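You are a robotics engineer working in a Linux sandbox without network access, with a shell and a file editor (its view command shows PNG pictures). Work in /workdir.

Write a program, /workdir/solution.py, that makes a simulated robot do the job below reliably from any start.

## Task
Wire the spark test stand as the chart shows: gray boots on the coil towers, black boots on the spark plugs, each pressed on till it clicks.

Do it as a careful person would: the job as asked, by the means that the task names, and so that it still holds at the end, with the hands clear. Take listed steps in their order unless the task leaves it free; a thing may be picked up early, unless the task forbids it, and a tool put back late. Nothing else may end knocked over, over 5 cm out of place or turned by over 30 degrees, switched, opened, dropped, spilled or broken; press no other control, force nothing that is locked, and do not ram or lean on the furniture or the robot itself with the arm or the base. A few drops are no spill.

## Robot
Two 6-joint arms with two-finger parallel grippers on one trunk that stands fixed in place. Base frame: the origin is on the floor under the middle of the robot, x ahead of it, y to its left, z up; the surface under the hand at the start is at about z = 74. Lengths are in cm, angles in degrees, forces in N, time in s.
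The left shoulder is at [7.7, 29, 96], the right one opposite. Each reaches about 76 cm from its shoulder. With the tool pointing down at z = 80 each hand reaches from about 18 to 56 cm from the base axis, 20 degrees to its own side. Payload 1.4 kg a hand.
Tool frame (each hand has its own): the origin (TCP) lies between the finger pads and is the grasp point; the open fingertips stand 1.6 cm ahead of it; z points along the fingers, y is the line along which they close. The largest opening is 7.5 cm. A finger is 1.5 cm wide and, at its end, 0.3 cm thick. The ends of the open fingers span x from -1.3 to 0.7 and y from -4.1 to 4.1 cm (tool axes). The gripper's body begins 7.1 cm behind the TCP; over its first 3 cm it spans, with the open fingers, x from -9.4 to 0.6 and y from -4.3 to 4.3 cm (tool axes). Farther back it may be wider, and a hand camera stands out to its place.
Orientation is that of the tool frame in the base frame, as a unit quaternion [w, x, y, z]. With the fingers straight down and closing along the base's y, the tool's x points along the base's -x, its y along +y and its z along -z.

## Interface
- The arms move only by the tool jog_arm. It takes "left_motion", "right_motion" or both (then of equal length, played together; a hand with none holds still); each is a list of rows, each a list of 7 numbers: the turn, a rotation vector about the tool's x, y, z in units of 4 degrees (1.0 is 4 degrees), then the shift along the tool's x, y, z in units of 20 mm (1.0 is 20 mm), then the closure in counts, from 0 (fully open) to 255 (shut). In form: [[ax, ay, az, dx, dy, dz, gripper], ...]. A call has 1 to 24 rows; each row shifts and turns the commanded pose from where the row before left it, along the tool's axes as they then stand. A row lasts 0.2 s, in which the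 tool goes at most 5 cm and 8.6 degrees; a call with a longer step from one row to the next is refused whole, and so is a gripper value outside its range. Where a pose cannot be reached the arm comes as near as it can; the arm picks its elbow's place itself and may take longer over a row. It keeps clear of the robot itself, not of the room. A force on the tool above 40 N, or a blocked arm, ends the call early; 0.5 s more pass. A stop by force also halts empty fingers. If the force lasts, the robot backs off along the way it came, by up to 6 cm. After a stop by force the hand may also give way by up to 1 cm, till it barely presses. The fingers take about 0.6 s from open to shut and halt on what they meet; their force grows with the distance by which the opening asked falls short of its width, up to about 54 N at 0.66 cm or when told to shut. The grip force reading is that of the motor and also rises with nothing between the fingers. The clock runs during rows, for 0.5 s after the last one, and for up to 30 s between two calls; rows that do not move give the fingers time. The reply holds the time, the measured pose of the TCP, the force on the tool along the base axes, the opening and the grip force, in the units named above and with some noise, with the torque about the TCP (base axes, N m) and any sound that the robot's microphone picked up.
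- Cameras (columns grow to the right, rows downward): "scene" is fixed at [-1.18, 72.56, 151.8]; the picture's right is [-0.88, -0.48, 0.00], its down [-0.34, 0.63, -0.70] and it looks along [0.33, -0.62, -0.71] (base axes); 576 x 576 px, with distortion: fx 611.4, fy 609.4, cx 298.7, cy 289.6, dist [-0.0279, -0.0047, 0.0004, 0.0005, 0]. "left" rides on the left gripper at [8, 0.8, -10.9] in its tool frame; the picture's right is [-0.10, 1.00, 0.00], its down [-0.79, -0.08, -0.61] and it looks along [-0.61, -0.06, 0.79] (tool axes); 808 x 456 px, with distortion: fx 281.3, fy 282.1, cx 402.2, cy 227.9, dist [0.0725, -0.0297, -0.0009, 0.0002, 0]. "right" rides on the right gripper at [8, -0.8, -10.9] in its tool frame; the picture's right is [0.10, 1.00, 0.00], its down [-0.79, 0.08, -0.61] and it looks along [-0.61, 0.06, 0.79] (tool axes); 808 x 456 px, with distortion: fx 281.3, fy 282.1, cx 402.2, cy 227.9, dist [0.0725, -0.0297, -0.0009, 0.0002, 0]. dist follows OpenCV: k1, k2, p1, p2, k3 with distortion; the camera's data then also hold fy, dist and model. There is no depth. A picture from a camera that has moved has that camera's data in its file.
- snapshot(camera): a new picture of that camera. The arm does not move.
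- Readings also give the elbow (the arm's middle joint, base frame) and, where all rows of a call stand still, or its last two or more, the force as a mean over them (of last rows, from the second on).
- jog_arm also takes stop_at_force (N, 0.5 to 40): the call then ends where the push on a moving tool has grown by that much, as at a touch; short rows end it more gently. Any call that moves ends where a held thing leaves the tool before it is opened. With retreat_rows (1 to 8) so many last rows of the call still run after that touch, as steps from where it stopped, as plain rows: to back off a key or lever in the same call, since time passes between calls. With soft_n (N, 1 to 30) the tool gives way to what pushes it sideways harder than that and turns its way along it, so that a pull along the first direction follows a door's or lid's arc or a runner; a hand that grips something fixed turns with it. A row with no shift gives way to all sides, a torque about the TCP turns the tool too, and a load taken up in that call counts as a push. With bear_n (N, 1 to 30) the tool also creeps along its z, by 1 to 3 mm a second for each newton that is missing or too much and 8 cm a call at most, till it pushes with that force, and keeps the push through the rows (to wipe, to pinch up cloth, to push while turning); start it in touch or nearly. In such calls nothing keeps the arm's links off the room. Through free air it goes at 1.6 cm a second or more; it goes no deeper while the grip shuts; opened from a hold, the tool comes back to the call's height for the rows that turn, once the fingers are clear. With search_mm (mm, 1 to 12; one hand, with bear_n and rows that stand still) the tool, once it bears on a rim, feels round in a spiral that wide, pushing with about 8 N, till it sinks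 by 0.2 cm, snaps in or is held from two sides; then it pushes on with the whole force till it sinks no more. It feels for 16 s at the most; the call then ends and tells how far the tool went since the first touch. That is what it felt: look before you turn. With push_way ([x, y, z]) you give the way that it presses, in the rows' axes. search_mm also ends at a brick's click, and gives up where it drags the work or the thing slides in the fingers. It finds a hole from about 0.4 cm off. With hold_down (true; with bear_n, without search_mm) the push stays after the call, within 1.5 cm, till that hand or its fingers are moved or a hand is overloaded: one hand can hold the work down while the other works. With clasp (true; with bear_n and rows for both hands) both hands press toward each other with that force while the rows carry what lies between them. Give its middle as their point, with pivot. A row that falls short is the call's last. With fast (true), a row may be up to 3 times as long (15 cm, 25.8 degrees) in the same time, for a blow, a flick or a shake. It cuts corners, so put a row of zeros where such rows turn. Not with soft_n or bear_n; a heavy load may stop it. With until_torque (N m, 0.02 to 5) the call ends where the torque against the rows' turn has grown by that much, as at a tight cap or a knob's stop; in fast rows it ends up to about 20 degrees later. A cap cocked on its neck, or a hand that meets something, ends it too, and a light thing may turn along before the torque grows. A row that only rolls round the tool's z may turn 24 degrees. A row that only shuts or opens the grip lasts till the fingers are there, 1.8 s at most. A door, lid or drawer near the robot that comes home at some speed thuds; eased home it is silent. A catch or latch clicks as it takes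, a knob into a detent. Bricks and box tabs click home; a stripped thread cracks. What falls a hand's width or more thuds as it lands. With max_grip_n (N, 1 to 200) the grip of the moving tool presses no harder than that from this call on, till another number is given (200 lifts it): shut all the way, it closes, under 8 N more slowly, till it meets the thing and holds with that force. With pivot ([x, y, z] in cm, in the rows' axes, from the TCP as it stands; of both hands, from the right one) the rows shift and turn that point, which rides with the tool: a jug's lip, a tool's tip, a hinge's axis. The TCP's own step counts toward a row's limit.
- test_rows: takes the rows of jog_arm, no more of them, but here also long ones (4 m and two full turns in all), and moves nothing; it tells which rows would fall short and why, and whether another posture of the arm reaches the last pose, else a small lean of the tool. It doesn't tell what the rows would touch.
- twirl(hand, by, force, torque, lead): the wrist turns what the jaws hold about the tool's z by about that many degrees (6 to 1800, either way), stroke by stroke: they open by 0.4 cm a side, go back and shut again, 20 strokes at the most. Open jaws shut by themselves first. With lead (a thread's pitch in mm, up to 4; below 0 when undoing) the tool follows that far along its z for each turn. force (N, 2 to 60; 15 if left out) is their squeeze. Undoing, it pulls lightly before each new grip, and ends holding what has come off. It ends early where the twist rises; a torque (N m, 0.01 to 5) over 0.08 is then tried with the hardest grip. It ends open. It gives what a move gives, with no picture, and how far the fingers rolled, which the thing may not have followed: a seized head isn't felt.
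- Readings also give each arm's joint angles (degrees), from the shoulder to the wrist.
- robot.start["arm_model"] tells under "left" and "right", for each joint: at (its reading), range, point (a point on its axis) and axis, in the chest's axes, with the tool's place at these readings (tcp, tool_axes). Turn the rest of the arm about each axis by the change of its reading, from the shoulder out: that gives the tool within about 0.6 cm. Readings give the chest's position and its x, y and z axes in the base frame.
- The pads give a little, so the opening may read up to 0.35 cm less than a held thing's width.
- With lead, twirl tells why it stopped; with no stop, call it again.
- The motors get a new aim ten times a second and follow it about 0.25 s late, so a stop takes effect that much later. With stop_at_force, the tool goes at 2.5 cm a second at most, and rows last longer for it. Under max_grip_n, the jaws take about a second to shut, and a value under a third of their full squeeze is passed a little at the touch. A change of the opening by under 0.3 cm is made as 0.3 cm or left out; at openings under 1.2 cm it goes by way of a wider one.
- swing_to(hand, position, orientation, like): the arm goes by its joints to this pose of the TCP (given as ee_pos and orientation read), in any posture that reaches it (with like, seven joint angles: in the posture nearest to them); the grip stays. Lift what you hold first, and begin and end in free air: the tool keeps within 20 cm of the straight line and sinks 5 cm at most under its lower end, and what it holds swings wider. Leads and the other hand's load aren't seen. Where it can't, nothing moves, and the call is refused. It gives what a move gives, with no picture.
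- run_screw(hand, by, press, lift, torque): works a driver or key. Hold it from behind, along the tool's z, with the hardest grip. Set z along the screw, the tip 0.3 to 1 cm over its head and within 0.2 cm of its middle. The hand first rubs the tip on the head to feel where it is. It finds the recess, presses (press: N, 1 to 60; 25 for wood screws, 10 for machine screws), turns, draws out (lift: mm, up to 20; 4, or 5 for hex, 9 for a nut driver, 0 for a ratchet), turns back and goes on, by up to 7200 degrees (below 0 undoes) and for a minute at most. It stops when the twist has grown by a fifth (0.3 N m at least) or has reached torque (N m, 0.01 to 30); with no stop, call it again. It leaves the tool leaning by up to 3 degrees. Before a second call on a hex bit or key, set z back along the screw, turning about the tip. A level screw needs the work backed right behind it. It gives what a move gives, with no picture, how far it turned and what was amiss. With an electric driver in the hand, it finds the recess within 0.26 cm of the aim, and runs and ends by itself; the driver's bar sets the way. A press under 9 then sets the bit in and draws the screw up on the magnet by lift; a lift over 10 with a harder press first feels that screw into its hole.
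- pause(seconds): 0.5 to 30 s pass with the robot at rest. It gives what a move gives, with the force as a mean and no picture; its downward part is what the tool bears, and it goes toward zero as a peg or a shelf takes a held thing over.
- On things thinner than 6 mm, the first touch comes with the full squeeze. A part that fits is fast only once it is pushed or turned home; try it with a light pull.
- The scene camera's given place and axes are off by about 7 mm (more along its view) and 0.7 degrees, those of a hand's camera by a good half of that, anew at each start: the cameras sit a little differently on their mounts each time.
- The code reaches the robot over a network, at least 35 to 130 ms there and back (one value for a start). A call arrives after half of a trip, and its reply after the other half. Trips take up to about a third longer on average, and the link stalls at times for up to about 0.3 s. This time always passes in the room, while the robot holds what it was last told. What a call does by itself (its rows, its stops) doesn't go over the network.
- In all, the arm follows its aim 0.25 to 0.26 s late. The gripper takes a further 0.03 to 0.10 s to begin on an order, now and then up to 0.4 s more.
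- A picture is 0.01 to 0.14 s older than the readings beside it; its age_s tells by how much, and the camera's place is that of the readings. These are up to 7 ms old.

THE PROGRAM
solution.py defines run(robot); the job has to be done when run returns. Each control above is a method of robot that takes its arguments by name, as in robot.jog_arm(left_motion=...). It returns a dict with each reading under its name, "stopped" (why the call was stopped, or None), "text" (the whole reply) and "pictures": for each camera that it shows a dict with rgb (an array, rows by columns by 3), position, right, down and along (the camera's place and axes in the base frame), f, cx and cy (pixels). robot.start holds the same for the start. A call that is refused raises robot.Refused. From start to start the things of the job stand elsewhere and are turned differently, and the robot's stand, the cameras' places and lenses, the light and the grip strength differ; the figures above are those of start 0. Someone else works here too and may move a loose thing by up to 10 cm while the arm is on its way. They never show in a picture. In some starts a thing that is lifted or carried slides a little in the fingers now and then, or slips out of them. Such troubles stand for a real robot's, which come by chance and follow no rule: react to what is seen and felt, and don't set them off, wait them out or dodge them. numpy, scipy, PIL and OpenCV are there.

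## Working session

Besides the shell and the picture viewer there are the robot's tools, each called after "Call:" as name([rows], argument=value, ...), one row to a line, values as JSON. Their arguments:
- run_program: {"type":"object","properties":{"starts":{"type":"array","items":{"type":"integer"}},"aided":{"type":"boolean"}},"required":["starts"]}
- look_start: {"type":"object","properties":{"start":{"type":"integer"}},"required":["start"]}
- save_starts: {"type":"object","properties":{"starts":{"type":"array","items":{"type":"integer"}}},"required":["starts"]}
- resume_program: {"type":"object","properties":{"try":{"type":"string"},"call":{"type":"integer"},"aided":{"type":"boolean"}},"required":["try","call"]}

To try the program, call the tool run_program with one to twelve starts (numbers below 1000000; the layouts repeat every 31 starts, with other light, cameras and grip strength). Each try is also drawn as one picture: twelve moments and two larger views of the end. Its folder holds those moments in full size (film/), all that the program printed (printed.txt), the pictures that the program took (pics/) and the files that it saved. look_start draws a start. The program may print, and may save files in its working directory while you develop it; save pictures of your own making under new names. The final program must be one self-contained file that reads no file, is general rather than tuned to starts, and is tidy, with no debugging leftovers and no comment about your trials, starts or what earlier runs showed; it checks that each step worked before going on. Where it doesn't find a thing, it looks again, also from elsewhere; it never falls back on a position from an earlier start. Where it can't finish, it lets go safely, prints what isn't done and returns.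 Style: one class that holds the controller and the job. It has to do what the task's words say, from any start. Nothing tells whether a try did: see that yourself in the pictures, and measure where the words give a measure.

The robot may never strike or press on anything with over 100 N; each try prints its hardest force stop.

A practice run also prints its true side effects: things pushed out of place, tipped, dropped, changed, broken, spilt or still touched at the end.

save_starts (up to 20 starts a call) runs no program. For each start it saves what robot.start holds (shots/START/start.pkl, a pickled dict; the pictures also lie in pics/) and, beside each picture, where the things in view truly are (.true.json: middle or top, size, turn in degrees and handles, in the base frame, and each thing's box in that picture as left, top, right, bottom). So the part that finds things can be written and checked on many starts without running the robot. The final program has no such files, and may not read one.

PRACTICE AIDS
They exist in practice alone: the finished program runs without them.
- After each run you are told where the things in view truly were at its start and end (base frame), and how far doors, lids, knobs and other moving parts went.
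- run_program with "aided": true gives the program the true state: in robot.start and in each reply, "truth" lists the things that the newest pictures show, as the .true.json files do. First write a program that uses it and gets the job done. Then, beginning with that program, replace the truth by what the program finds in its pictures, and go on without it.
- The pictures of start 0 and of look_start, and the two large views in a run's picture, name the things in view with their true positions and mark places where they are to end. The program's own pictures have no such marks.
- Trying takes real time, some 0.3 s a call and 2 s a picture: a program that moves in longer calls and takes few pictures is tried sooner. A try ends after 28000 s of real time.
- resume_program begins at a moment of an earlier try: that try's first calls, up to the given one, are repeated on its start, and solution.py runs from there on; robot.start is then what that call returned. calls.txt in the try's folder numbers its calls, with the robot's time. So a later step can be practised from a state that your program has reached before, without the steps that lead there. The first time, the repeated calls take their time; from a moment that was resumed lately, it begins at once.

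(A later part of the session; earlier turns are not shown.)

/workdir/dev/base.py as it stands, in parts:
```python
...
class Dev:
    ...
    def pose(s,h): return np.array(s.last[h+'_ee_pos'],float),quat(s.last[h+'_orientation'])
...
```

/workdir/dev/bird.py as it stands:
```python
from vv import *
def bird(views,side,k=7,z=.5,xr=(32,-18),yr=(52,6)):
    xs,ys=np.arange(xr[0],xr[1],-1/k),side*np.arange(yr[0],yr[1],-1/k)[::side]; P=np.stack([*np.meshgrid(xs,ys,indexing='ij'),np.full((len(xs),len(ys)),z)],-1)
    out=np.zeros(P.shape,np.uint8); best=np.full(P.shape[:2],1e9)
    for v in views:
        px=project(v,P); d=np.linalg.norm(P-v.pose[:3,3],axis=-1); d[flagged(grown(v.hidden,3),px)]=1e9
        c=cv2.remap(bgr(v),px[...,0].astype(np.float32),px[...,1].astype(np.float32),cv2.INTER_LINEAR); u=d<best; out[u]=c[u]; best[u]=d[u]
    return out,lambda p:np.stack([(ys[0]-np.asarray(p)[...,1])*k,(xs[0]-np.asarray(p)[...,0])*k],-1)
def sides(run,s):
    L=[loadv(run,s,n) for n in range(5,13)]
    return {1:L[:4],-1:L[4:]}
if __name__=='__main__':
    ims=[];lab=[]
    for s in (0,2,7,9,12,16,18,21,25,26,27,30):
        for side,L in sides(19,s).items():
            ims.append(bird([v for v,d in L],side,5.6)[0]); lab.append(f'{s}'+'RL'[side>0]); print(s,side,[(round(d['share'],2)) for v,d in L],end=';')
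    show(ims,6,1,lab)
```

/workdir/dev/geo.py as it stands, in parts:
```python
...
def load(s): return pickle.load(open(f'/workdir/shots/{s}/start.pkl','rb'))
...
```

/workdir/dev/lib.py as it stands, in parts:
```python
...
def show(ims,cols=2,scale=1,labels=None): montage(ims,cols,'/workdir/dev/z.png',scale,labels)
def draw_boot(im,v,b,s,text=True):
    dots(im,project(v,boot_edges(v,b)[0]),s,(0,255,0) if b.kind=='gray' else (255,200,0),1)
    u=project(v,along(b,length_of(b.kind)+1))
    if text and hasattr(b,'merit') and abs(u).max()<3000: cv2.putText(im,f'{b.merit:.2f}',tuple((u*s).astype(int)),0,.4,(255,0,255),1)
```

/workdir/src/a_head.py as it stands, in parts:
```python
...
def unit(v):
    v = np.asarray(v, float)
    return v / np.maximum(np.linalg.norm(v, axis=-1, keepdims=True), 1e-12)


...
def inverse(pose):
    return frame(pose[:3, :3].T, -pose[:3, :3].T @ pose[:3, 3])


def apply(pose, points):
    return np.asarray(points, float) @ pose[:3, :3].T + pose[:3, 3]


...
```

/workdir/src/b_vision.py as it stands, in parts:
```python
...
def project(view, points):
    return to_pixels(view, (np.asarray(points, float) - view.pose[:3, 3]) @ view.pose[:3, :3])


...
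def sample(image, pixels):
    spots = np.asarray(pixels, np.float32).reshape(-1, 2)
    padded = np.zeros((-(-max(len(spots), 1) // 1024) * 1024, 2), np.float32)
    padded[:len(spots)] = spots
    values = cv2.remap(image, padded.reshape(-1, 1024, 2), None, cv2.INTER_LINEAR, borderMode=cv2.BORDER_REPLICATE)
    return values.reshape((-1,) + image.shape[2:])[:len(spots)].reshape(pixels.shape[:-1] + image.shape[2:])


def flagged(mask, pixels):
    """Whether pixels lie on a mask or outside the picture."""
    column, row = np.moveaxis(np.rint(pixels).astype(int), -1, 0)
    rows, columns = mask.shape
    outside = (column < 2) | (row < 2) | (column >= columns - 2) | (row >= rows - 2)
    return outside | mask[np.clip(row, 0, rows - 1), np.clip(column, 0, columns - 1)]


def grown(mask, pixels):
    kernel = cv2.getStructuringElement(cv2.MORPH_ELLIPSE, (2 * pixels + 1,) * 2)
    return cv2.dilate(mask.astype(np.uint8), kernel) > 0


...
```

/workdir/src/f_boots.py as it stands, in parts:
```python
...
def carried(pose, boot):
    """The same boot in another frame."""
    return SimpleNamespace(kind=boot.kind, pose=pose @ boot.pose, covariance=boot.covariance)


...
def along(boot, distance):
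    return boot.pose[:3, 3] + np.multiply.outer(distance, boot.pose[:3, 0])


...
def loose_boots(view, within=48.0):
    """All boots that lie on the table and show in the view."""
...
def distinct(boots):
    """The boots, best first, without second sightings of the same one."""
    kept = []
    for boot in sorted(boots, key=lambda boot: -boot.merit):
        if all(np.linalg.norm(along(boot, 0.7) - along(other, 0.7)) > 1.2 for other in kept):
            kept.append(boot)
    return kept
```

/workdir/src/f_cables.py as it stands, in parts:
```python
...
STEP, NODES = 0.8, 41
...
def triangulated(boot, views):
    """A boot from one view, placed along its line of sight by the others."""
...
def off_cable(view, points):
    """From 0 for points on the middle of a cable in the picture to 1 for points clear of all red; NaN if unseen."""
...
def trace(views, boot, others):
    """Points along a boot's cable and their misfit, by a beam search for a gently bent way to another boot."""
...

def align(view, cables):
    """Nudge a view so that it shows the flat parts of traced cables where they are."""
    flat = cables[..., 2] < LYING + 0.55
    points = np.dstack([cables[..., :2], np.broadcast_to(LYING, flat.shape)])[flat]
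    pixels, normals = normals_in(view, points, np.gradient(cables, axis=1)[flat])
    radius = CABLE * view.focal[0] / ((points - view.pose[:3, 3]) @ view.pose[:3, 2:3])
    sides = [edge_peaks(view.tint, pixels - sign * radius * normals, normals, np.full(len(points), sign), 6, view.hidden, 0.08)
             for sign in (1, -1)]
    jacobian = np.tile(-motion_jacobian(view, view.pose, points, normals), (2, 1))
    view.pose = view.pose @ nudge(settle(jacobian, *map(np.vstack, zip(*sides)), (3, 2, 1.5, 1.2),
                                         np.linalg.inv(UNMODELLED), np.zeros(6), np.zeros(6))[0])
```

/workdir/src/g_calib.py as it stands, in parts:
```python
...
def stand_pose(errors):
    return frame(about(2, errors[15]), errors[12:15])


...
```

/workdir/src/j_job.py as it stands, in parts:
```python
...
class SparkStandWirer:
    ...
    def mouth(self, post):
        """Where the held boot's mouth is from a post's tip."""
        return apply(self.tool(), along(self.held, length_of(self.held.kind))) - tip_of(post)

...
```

View /workdir/dev/z.png

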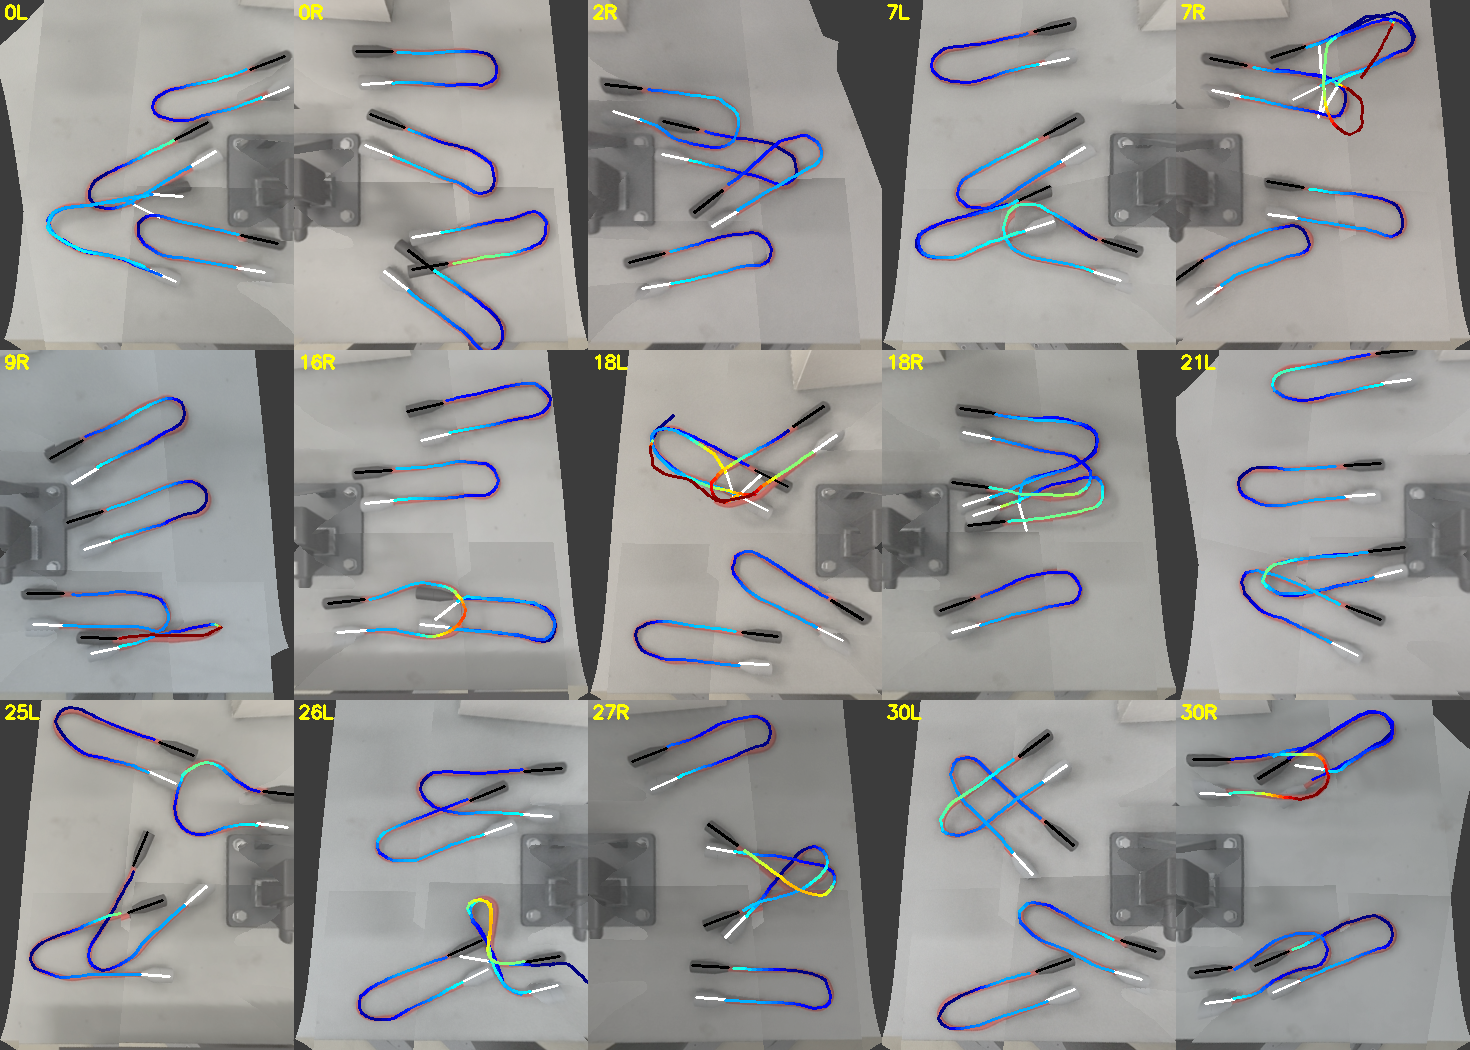

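```bash
cd /workdir/dev; cat > t28.py <<'E'
from bird import *
R=pickle.load(open('traces.pkl','rb')); ims=[];lab=[]
def good(boots):
    return [b for b in boots if b.kind=='gray' and b.cost<20 and b.merit>.55]
def crossings(a,b):
    d=np.linalg.norm(a[:,None,:2]-b[None,:,:2],axis=2); out=[]
    while d.min()<.6:
        i,j=np.unravel_index(d.argmin(),d.shape); out.append((i,j)); d[max(i-3,0):i+4]=9
    return out
for s,side,boots,poses,x in R:
    name=f'{s}'+'RL'[side>0]
    if name not in ('2R','21L','25L','26L','30L','30R','9L'): continue
    views=[v for v,d in sides(19,s)[side]]
    for v,p in zip(views,poses): v.pose=p
    for a,b in itertools.combinations(good(boots),2):
        for i,j in crossings(a.cable,b.cable):
            c=(a.cable[i]+b.cable[j])/2; V=[v for v in views if not flagged(grown(v.hidden,25),project(v,c)) and project(v,c)[1]>25]
            if not V: continue
            v=min(V,key=lambda v:np.linalg.norm(v.pose[:3,3]-c)); u=project(v,c).astype(int)
            im=cv2.resize(v.rgb[u[1]-24:u[1]+24,u[0]-24:u[0]+24,::-1],None,fx=4,fy=4,interpolation=cv2.INTER_CUBIC); ims.append(im); lab.append(name)
show(ims,7,1,lab)
E
python t28.py
```

```text
(no output)
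```

View /workdir/dev/z.png

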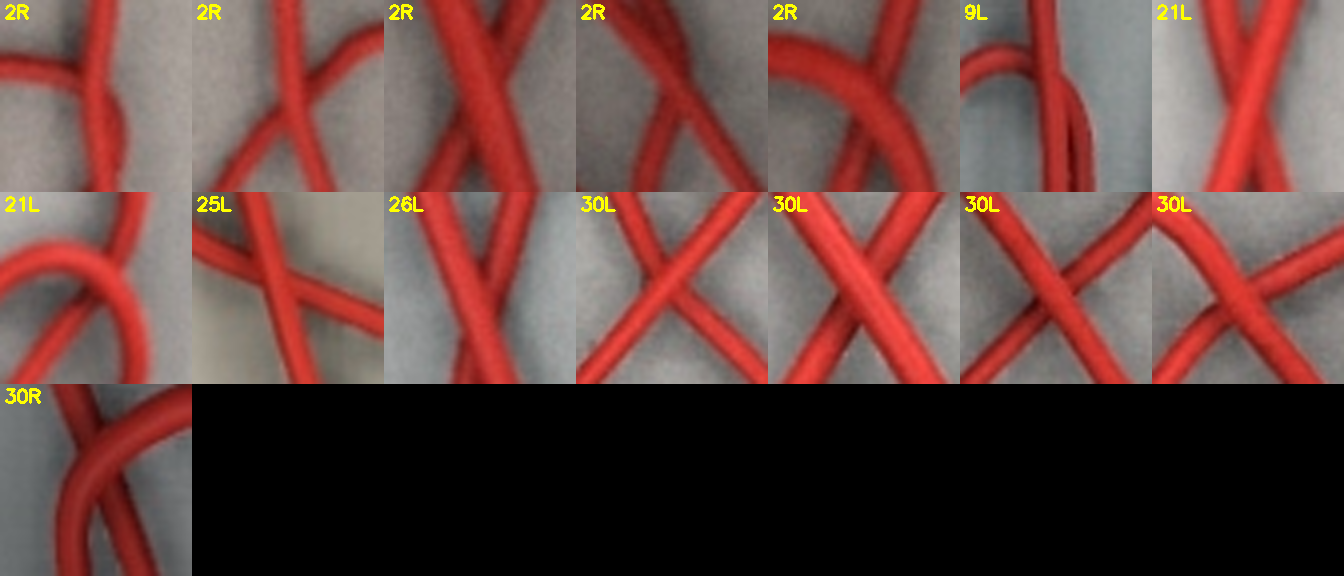

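```bash
cd /workdir; cat >> src/f_cables.py <<'E'


def traced_leads(views, boots):
    """A lead for each boot with a cable of its own: points from that boot's mouth to the other's, and their glow."""
    leads = []
    for boot in sorted(boots, key=lambda boot: -boot.merit - 0.3 * (boot.kind == "gray")):
        if all(apart(along(boot, np.array([-4.0, -3, -2, -1])), lead.points).min(axis=1).max() > 0.6 for lead in leads):
            cable, misfit = trace(views, boot, boots)
            beyond = cable[-1] + STEP * np.arange(1, 7)[:, None] * unit((cable[-1] - cable[-4]) * [1, 1, 0])
            if misfit < 45:
                leads.append(SimpleNamespace(boot=boot, misfit=misfit, points=np.vstack(
                    [along(boot, STEP * np.arange(5, 0, -1)), cable, beyond])))
    for lead in leads:
        lead.glow = np.array([np.where(off_cable(view, lead.points) < 0.3, np.log(
            sample(cv2.dilate(view.tint, np.ones((3, 3))), project(view, lead.points)) + 9), np.nan) for view in views])
    return leads


def apart(first, second):
    """Distances, as seen from above, between two sets of points."""
    return np.linalg.norm(first[:, None, :2] - second[None, :, :2], axis=2)


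def beneath(lead, other):
    """From 1 if a lead clearly lies under another to -1 if on top: it is lower there, and in the other's shadow."""
    distance = apart(lead.points, other.points)
    if distance.min() > 0.75:
        return 0.0
    mine, theirs = distance.min(axis=1) < 1.4, distance.min(axis=0) < 1.4
    lower = (other.points[:, 2] - lead.points[:, 2:])[distance < 0.9].mean()
    darker = other.glow[:, None, theirs] - lead.glow[:, mine, None]
    darker = darker[:, distance[mine][:, theirs] < 2]
    return np.tanh(lower / 0.8 + np.nansum(darker) / (np.isfinite(darker).sum() + 10) / 0.06), lower, np.nansum(darker) / (np.isfinite(darker).sum() + 10)
E
cat > dev/t29.py <<'E'
from bird import *
import multiprocessing as mp, os
def job(a):
    s,side=a; L=sides(19,s)[side]; views=[v for v,d in L]; t=time.time()
    for v,d in L[2:]: v.pose=d['expected']
    raw=pickle.load(open(f'/tmp/raw{s}_{side}.pkl','rb')); out=[]
    for v,B in zip(views,raw):
        for b in B: c=carried(v.pose,SimpleNamespace(**b)); c.merit=b['merit']; c.eye=v.pose[:3,3]; out.append(c)
    boots=distinct([triangulated(b,views) for b in distinct(out)])
    leads=traced_leads(views,boots)
    if len(sys.argv)>1:
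        for v in views: align(v,np.array([l.points[5:-6] for l in leads]))
        leads=traced_leads(views,boots)
    I=inverse(stand_pose(L[1][1]['errors'])); T={}
    for v,d in L:
        tr=d['truth']; tr=tr['things'] if isinstance(tr,dict) else tr
        for t in tr:
            if 'lead' in t['name']: T[tuple(np.round(t['centre'][:2],0))]=t
    T=list(T.values())
    for l in leads:
        t=min(T,key=lambda t:np.linalg.norm((apply(I,t['centre'])-l.points[5:-6].mean(0))[:2])); l.true=(t['centre'][2]-74,t['top_z']-74)
    txt=f"{s}{'RL'[side>0]} "+''.join(l.boot.kind[0] for l in leads)+' '
    nm=lambda l:f"{l.boot.kind[0]}{l.points[5,0]:.0f}({l.true[0]:.1f},{l.true[1]:.1f})"
    for a,b in itertools.combinations(leads,2):
        r=beneath(a,b)
        if r: txt+=f"| {nm(a)} {'<' if r[0]>0 else '>'} {nm(b)} {r[0]:.1f} z{r[1]:.1f} d{r[2]:.2f} "
    return txt
if __name__=='__main__':
    with mp.Pool(2) as P: print('\n'.join(t for t in P.map(job,[(s,side) for s in (0,2,7,9,12,16,18,21,25,26,27,30) for side in (1,-1)]) if '|' in t or 'gggg ' not in t))
E
cd dev; time python t29.py; python t29.py a
```

```text
0L gggggg | g8(0.5,1.1) > g-6(0.8,1.2) -0.0 z-0.1 d0.01 | g8(0.5,1.1) < g4(0.8,1.2) 0.6 z-0.0 d0.04 | g8(0.5,1.1) < g3(0.8,1.2) 0.7 z0.4 d0.02 | g-6(0.5,1.1) > g3(0.8,1.2) -0.7 z0.3 d-0.07 | g-6(0.8,1.2) < g4(0.8,1.2) 0.4 z0.1 d0.01 | g-6(0.8,1.2) > g3(0.8,1.2) -0.1 z0.0 d-0.01 | g4(0.8,1.2) > g3(0.8,1.2) -0.3 z-0.1 d-0.01 
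0R gggg | g-10(0.5,1.1) > g-1(0.8,1.7) -0.2 z-0.1 d0.00 
2L gggg | g-11(1.0,1.9) > g-7(0.5,1.1) -1.0 z-0.8 d-0.08 
2R gggg | g9(1.1,1.4) < g2(1.1,1.4) 0.9 z0.3 d0.08 | g9(1.1,1.4) < g14(0.7,1.2) 0.6 z0.0 d0.04 
7L ggggbb | g9(0.5,1.1) < g-1(0.5,1.1) 0.8 z0.0 d0.06 | g9(0.5,1.1) < b3(0.5,1.1) 0.5 z0.1 d0.02 | g-7(1.1,1.7) > g-1(0.5,1.1) -1.0 z-0.8 d-0.14 | g-7(1.1,1.7) > b-2(1.1,1.7) -0.2 z-0.0 d-0.01 | g-7(1.1,1.7) > b3(0.5,1.1) -1.0 z-0.6 d-0.17 | g-1(0.5,1.1) < b-2(1.1,1.7) 1.0 z0.4 d0.14 | g-1(0.5,1.1) > b3(0.5,1.1) -0.3 z-0.1 d-0.01 | b-2(1.1,1.7) > b3(0.5,1.1) -1.0 z-0.4 d-0.13 
7R ggggg | g18(0.5,1.1) < g20(0.5,1.1) 0.9 z0.5 d0.06 | g18(0.5,1.1) > g19(0.5,1.1) -0.7 z0.5 d-0.09 | g20(0.5,1.1) < g19(0.5,1.1) 0.2 z-0.1 d0.02 
9L ggggbb | g14(0.5,1.1) < g16(0.5,1.1) 1.0 z1.4 d0.10 | g14(0.5,1.1) < b19(0.5,1.1) 0.6 z-0.0 d0.04 | g14(0.5,1.1) < b21(0.5,1.1) 0.7 z0.7 d-0.00 | g16(0.5,1.1) > b19(0.5,1.1) -1.0 z-1.2 d-0.03 | g16(0.5,1.1) > b21(0.5,1.1) -0.6 z-0.0 d-0.04 | b19(0.5,1.1) < b21(0.5,1.1) 0.1 z0.5 d-0.04 
9R gggb | g-7(0.5,1.1) < b-9(2.3,5.0) 1.0 z1.7 d0.22 
12L gggbbgb | g22(0.8,1.7) > b24(0.8,1.7) -0.2 z-0.1 d-0.00 | g-5(0.5,1.1) < b-3(0.5,1.1) 0.0 z0.0 d-0.00 | b4(0.5,1.1) > g-0(0.5,1.1) -0.3 z-0.1 d-0.01 
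12R ggggb | g24(0.5,1.1) > b28(0.5,1.1) -0.0 z0.1 d-0.01 
16L ggggb | g19(0.5,1.1) > g17(0.5,1.1) -0.9 z-1.3 d0.00 | g17(0.5,1.1) > b21(0.5,1.1) -0.2 z-0.1 d-0.00 
16R ggggg | g-8(1.1,1.8) > g-8(0.5,1.1) -1.0 z-0.4 d-0.10 | g-8(1.1,1.8) > g-4(0.5,1.1) -1.0 z-0.4 d-0.13 | g-8(0.5,1.1) > g-4(0.5,1.1) -0.3 z-0.1 d-0.01 
18L gggggg | g17(0.5,1.1) > g11(0.5,1.1) -1.0 z-1.9 d-0.16 | g17(0.5,1.1) > g11(0.5,1.1) -1.0 z-0.3 d-0.10 | g17(0.5,1.1) > g15(0.5,1.1) -1.0 z-0.9 d-0.09 | g11(0.5,1.1) < g11(0.5,1.1) 0.7 z0.3 d0.03 | g11(0.5,1.1) < g15(0.5,1.1) 0.8 z0.5 d0.03 | g11(0.5,1.1) < g15(0.5,1.1) 0.7 z0.5 d0.01 
18R ggggbg | g10(1.0,1.5) < g19(1.1,2.0) 1.0 z0.6 d0.16 | g10(1.0,1.5) < g11(1.1,2.0) 1.0 z1.1 d0.16 | g10(1.0,1.5) > g10(1.1,2.0) -0.9 z-0.1 d-0.07 | g19(1.1,2.0) > g11(1.1,2.0) -0.3 z0.4 d-0.05 | g19(1.1,2.0) > b23(1.1,2.0) -1.0 z-0.3 d-0.12 | g19(1.1,2.0) > g10(1.1,2.0) -1.0 z-0.7 d-0.13 | g11(1.1,2.0) > b23(1.1,2.0) -0.8 z-0.2 d-0.05 | g11(1.1,2.0) > g10(1.1,2.0) -0.9 z-0.3 d-0.08 | b23(1.1,2.0) > g10(1.1,2.0) -0.3 z-0.1 d-0.01 
21L gggg | g-1(0.8,1.2) < g-10(0.7,1.3) 0.8 z0.0 d0.06 
25L ggggbb | g-7(0.6,1.2) > g3(0.5,1.1) -0.9 z-0.4 d-0.06 | g21(0.8,1.4) > b26(0.8,1.4) -0.2 z-0.2 d0.00 | g14(0.8,1.4) > b26(0.8,1.4) -1.0 z0.0 d-0.15 | g14(0.8,1.4) > b19(0.8,1.4) -0.5 z-0.3 d-0.01 | b26(0.8,1.4) < b19(0.8,1.4) 1.0 z0.0 d0.12 
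26L ggggb | g13(0.5,1.1) > g16(0.5,1.1) -1.0 z-0.3 d-0.14 | g-10(1.0,2.3) > b-6(1.0,2.3) -0.4 z-0.1 d-0.02 
27L ggggbb | g24(0.5,1.1) > b28(0.5,1.1) -0.1 z-0.0 d-0.01 | g23(0.5,1.1) > b28(0.5,1.1) -0.7 z-0.3 d-0.04 
27R gggg | g1(0.9,1.6) < g10(1.4,2.4) 1.0 z1.2 d0.09 
30L gggg | g10(0.7,1.4) < g20(0.7,1.4) 1.0 z0.3 d0.09 
30R ggbbbg | g-8(0.5,1.1) < g-11(0.7,1.2) 0.6 z0.4 d0.01 | g-8(0.5,1.1) > b-6(0.7,1.2) -0.4 z-0.0 d-0.02 | g-11(0.7,1.2) > b-6(0.7,1.2) -0.5 z-0.0 d-0.03 | b23(1.8,3.2) > b23(1.8,3.2) -1.0 z-1.3 d-0.15 | b23(1.8,3.2) > g22(1.8,3.2) -0.9 z-0.3 d-0.07 | b23(1.8,3.2) < g22(1.8,3.2) 0.2 z0.2 d-0.00 
0L gggggg | g8(0.5,1.1) > g-6(0.8,1.2) -0.9 z-0.6 d-0.04 | g8(0.5,1.1) > g4(0.8,1.2) -0.1 z-0.2 d0.00 | g8(0.5,1.1) > g3(0.8,1.2) -0.4 z-0.2 d-0.01 | g-6(0.5,1.1) > g3(0.8,1.2) -0.1 z0.7 d-0.05 | g-6(0.8,1.2) < g4(0.8,1.2) 0.5 z0.2 d0.02 | g-6(0.8,1.2) < g3(0.8,1.2) 0.2 z0.1 d0.01 | g4(0.8,1.2) > g3(0.8,1.2) -0.0 z-0.1 d0.00 
0R gggg | g-10(0.5,1.1) < g-1(0.8,1.7) 0.7 z0.7 d0.00 
2L ggggb | g10(0.5,1.1) < b14(0.5,1.1) 0.1 z0.1 d-0.00 | g-11(1.0,1.9) > g-7(0.5,1.1) -0.7 z-0.1 d-0.05 
2R ggggb | g9(1.1,1.4) < g2(1.1,1.4) 0.9 z0.3 d0.05 | g9(1.1,1.4) < g14(0.7,1.2) 0.7 z-0.2 d0.06 | g9(1.1,1.4) < b20(0.7,1.2) 0.9 z0.2 d0.07 | g14(0.7,1.2) > b20(0.7,1.2) -0.0 z-0.1 d0.01 
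7L ggggb | g9(0.5,1.1) < g-1(0.5,1.1) 0.8 z-0.2 d0.09 | g-7(1.1,1.7) > g-1(0.5,1.1) -1.0 z-0.4 d-0.09 | g-7(1.1,1.7) > b-2(1.1,1.7) -0.3 z0.0 d-0.02 | g-1(0.5,1.1) < b-2(1.1,1.7) 0.9 z0.3 d0.07 
7R ggggg | g18(0.5,1.1) < g20(0.5,1.1) 1.0 z0.9 d0.06 | g18(0.5,1.1) > g19(0.5,1.1) -0.9 z0.8 d-0.16 | g20(0.5,1.1) > g19(0.5,1.1) -0.3 z-0.1 d-0.01 
9L gggg | g14(0.5,1.1) < g16(0.5,1.1) 0.8 z0.1 d0.05 
9R gggb 
12L gggbbgb | g22(0.8,1.7) > b24(0.8,1.7) -0.1 z-0.1 d-0.00 | g-5(0.5,1.1) > b-3(0.5,1.1) -0.1 z-0.1 d0.00 | b4(0.5,1.1) > g-0(0.5,1.1) -0.2 z-0.1 d-0.01 
12R ggggb | g24(0.5,1.1) < b29(0.5,1.1) 0.3 z0.2 d-0.00 
16L ggggb | g17(0.5,1.1) > b21(0.5,1.1) -0.7 z-0.4 d-0.02 
16R ggggg | g-8(1.1,1.8) > g-8(0.5,1.1) -1.0 z-0.6 d-0.13 | g-8(1.1,1.8) > g-4(0.5,1.1) -1.0 z-1.0 d-0.16 | g-8(0.5,1.1) > g-4(0.5,1.1) -0.1 z-0.0 d-0.00 
18L gggggg | g17(0.5,1.1) > g11(0.5,1.1) -1.0 z-1.3 d-0.13 | g17(0.5,1.1) > g11(0.5,1.1) -1.0 z-0.6 d-0.08 | g17(0.5,1.1) > g15(0.5,1.1) -1.0 z-0.9 d-0.11 | g11(0.5,1.1) < g11(0.5,1.1) 0.8 z0.9 d-0.01 | g11(0.5,1.1) > g15(0.5,1.1) -0.0 z0.1 d-0.01 | g11(0.5,1.1) > g15(0.5,1.1) -0.4 z-0.2 d-0.01 
18R ggggbg | g10(1.0,1.5) < b12(1.1,2.0) 1.0 z0.9 d0.19 | g10(1.0,1.5) > g10(1.1,2.0) -0.9 z-0.2 d-0.07 | g19(1.1,2.0) > g11(1.1,2.0) -0.3 z-0.0 d-0.02 | g19(1.1,2.0) > b12(1.1,2.0) -0.6 z-0.2 d-0.03 | g19(1.1,2.0) < g10(1.1,2.0) 0.0 z0.1 d-0.01 | g11(1.1,2.0) < b12(1.1,2.0) 1.0 z0.5 d0.11 | g11(1.1,2.0) < g10(1.1,2.0) 0.0 z0.0 d-0.00 | b12(1.1,2.0) > g10(1.1,2.0) -1.0 z-0.6 d-0.12 
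21L gggg | g-1(0.8,1.2) < g-10(0.7,1.3) 0.9 z0.6 d0.04 
25L ggggb | g-7(0.6,1.2) > g3(0.5,1.1) -0.8 z-0.2 d-0.06 | g22(0.8,1.4) < g14(0.8,1.4) 0.5 z0.5 d0.00 | g22(0.8,1.4) < b19(0.8,1.4) 0.4 z0.3 d0.00 | g14(0.8,1.4) > b19(0.8,1.4) -0.4 z-0.2 d-0.01 
26L gggg | g13(0.5,1.1) > g16(0.5,1.1) -1.0 z-0.9 d-0.19 
26R ggggb | g16(0.5,1.1) > b20(0.5,1.1) -0.3 z-0.1 d-0.01 
27L ggggbb | g24(0.5,1.1) < b28(0.5,1.1) 0.5 z0.3 d0.00 | g23(0.5,1.1) > b28(0.5,1.1) -0.3 z-0.1 d-0.01 
27R gggg | g1(0.9,1.6) < g10(1.4,2.4) 0.9 z0.6 d0.06 
30L gggg | g10(0.7,1.4) < g20(0.7,1.4) 1.0 z0.4 d0.10 
30R ggbbbg | g-8(0.5,1.1) > g-11(0.7,1.2) -0.7 z-0.3 d-0.03 | g-8(0.5,1.1) < b-6(0.7,1.2) 0.4 z0.1 d0.01 | g-11(0.7,1.2) < b-6(0.7,1.2) 0.4 z0.2 d0.01 | b24(1.8,3.2) > b24(1.8,3.2) -1.0 z-1.1 d-0.21 | b24(1.8,3.2) > g22(1.8,3.2) -0.9 z-0.0 d-0.10 | b24(1.8,3.2) > g22(1.8,3.2) -0.1 z-0.1 d0.00 
real	0m16.502s
user	0m31.966s
sys	0m0.283s
```

```bash
cd /workdir; python - <<'E'
p='/workdir/src/f_cables.py'; s=open(p).read()
s=s[:s.index("def align(")]+'''def apart(first, second):
    """Distances, as seen from above, between two sets of points."""
    return np.linalg.norm(first[:, None, :2] - second[None, :, :2], axis=2)


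def traced_leads(views, boots):
    """The leads that these boots belong to: each with its boots by kind, and points from mouth to mouth."""
    found, leads = [(*trace(views, boot, boots), boot) for boot in boots], []
    for cable, misfit, boot in sorted(found, key=lambda entry: entry[1] - 15 * entry[2].merit):
        if misfit > 45 or any((apart(cable, lead.points).min(axis=1) < 0.7).mean() > 0.6 for lead in leads):
            continue
        ends = [other for other in boots if other.kind != boot.kind and np.linalg.norm(along(other, 0.0) - cable[-1]) < 3][:1]
        stations = STEP * np.arange(1, 6)
        beyond = along(ends[0], stations) if ends else cable[-1] + np.outer(stations, unit(cable[-1] - cable[-4]) * [1, 1, 0])
        points = np.vstack([along(boot, stations[::-1]), cable, beyond])
        glow = [np.where(off_cable(view, points) < 0.3,
                         np.log(sample(cv2.dilate(view.tint, np.ones((3, 3))), project(view, points)) + 9), np.nan)
                for view in views]
        leads.append(SimpleNamespace(boots={end.kind: end for end in ends + [boot]}, points=points, glow=np.array(glow)))
    return leads


def beneath(lead, other):
    """From 1 if a lead clearly lies under another to -1 if on top: it is lower there, and in the other's shadow."""
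    distance = apart(lead.points, other.points)
    if lead is other or distance.min() > 0.75:
        return 0.0
    lower = (other.points[:, 2] - lead.points[:, 2:])[distance < 0.9].mean()
    darker = (other.glow[:, None] - lead.glow[:, :, None])[:, distance < 1.7]
    return np.tanh(lower / 0.8 + np.nansum(darker) / (np.isfinite(darker).sum() + 10) / 0.05)
'''
open(p,'w').write(s)
p='/workdir/dev/t29.py'; s=open(p).read()
a=s.index("    if len(sys.argv)>1"); b=s.index("    I=inverse")
s=s[:a]+s[b:]
s=s.replace("''.join(l.boot.kind[0] for l in leads)","' '.join(''.join(sorted(k[0] for k in l.boots)) for l in leads)")
s=s.replace("""nm=lambda l:f"{l.boot.kind[0]}{l.points[5,0]:.0f}({l.true[0]:.1f},{l.true[1]:.1f})\"""","""nm=lambda l:(f"g{l.boots['gray'].pose[0,3]:.0f}m{l.boots['gray'].merit:.1f}" if 'gray' in l.boots else 'b')+f"({l.true[0]:.1f})\"""")
s=s.replace("r[0]>0","r>0").replace("{r[0]:.1f} z{r[1]:.1f} d{r[2]:.2f} ","{r:.1f} ").replace("'gggg ' not in t","'bg bg bg bg ' not in t")
open(p,'w').write(s)
E
cd dev; python t29.py; python - <<'E'
from bird import *
ims=[]
for s,side,c,kind in ((30,-1,(19,-18,1),'gray'),(0,1,(4,30,1),'black')):
    for v,d in sides(19,s)[side]:
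        u=project(v,c).astype(int); im=bgr(v,3)
        for b in loose_boots(v,42): draw_boot(im,v,b,3)
        ims.append(cv2.getRectSubPix(im,(300,300),(float(u[0]*3),float(u[1]*3))))
show(ims,4)
E
```

```text
0L bg bg bg g | g8m1.0(0.5) < g-6m1.0(0.8) 0.1 
2L bg bg bg bg | g-11m1.0(1.0) > g-7m1.0(0.5) -1.0 
2R bg bg bg bg | g9m1.0(1.1) < g15m0.8(0.7) 1.0 | g9m1.0(1.1) < g2m1.0(1.1) 0.9 
7L bg bg bg bg | g-7m1.0(1.1) > g-1m1.0(0.5) -1.0 | g9m1.0(0.5) < g-1m1.0(0.5) 0.5 
7R bg bg bg bg | g18m1.0(0.5) > g20m0.9(0.5) -0.1 
9L bg bg bg bg b | g16m0.9(0.5) > g15m1.0(0.5) -0.9 | g16m0.9(0.5) > b(0.5) -0.1 | g15m1.0(0.5) < b(0.5) 0.7 
9R bg bg bg bg | g-7m1.0(0.5) < g-10m0.7(2.3) 1.0 
16R bg bg bg g | g-8m1.0(1.1) > g-8m0.9(0.5) -1.0 
18L bg bg bg bg g | g17m1.0(0.5) > g11m0.8(0.5) -1.0 | g17m1.0(0.5) > g11m0.6(0.5) -1.0 | g11m0.8(0.5) < g11m0.6(0.5) 0.1 
18R bg bg bg bg | g10m1.0(1.1) < g19m1.0(1.1) 1.0 | g19m1.0(1.1) > g10m1.0(1.0) -1.0 
21L bg bg bg bg | g-0m1.0(0.8) < g-10m1.0(0.7) 0.2 
25L bg bg bg bg | g3m1.0(0.5) < g-7m1.0(0.6) 0.9 
26L bg bg bg bg | g16m1.0(0.5) < g13m1.0(0.5) 1.0 
27R bg bg bg bg | g1m0.9(0.9) < g10m0.9(1.4) 1.0 
30L bg bg bg bg | g20m1.0(0.7) > g10m1.0(0.7) -1.0 
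30R bg bg bg b | g-8m1.0(0.5) < g-11m1.0(0.7) 0.7 | g19m0.6(1.8) > b(1.8) -1.0 
```

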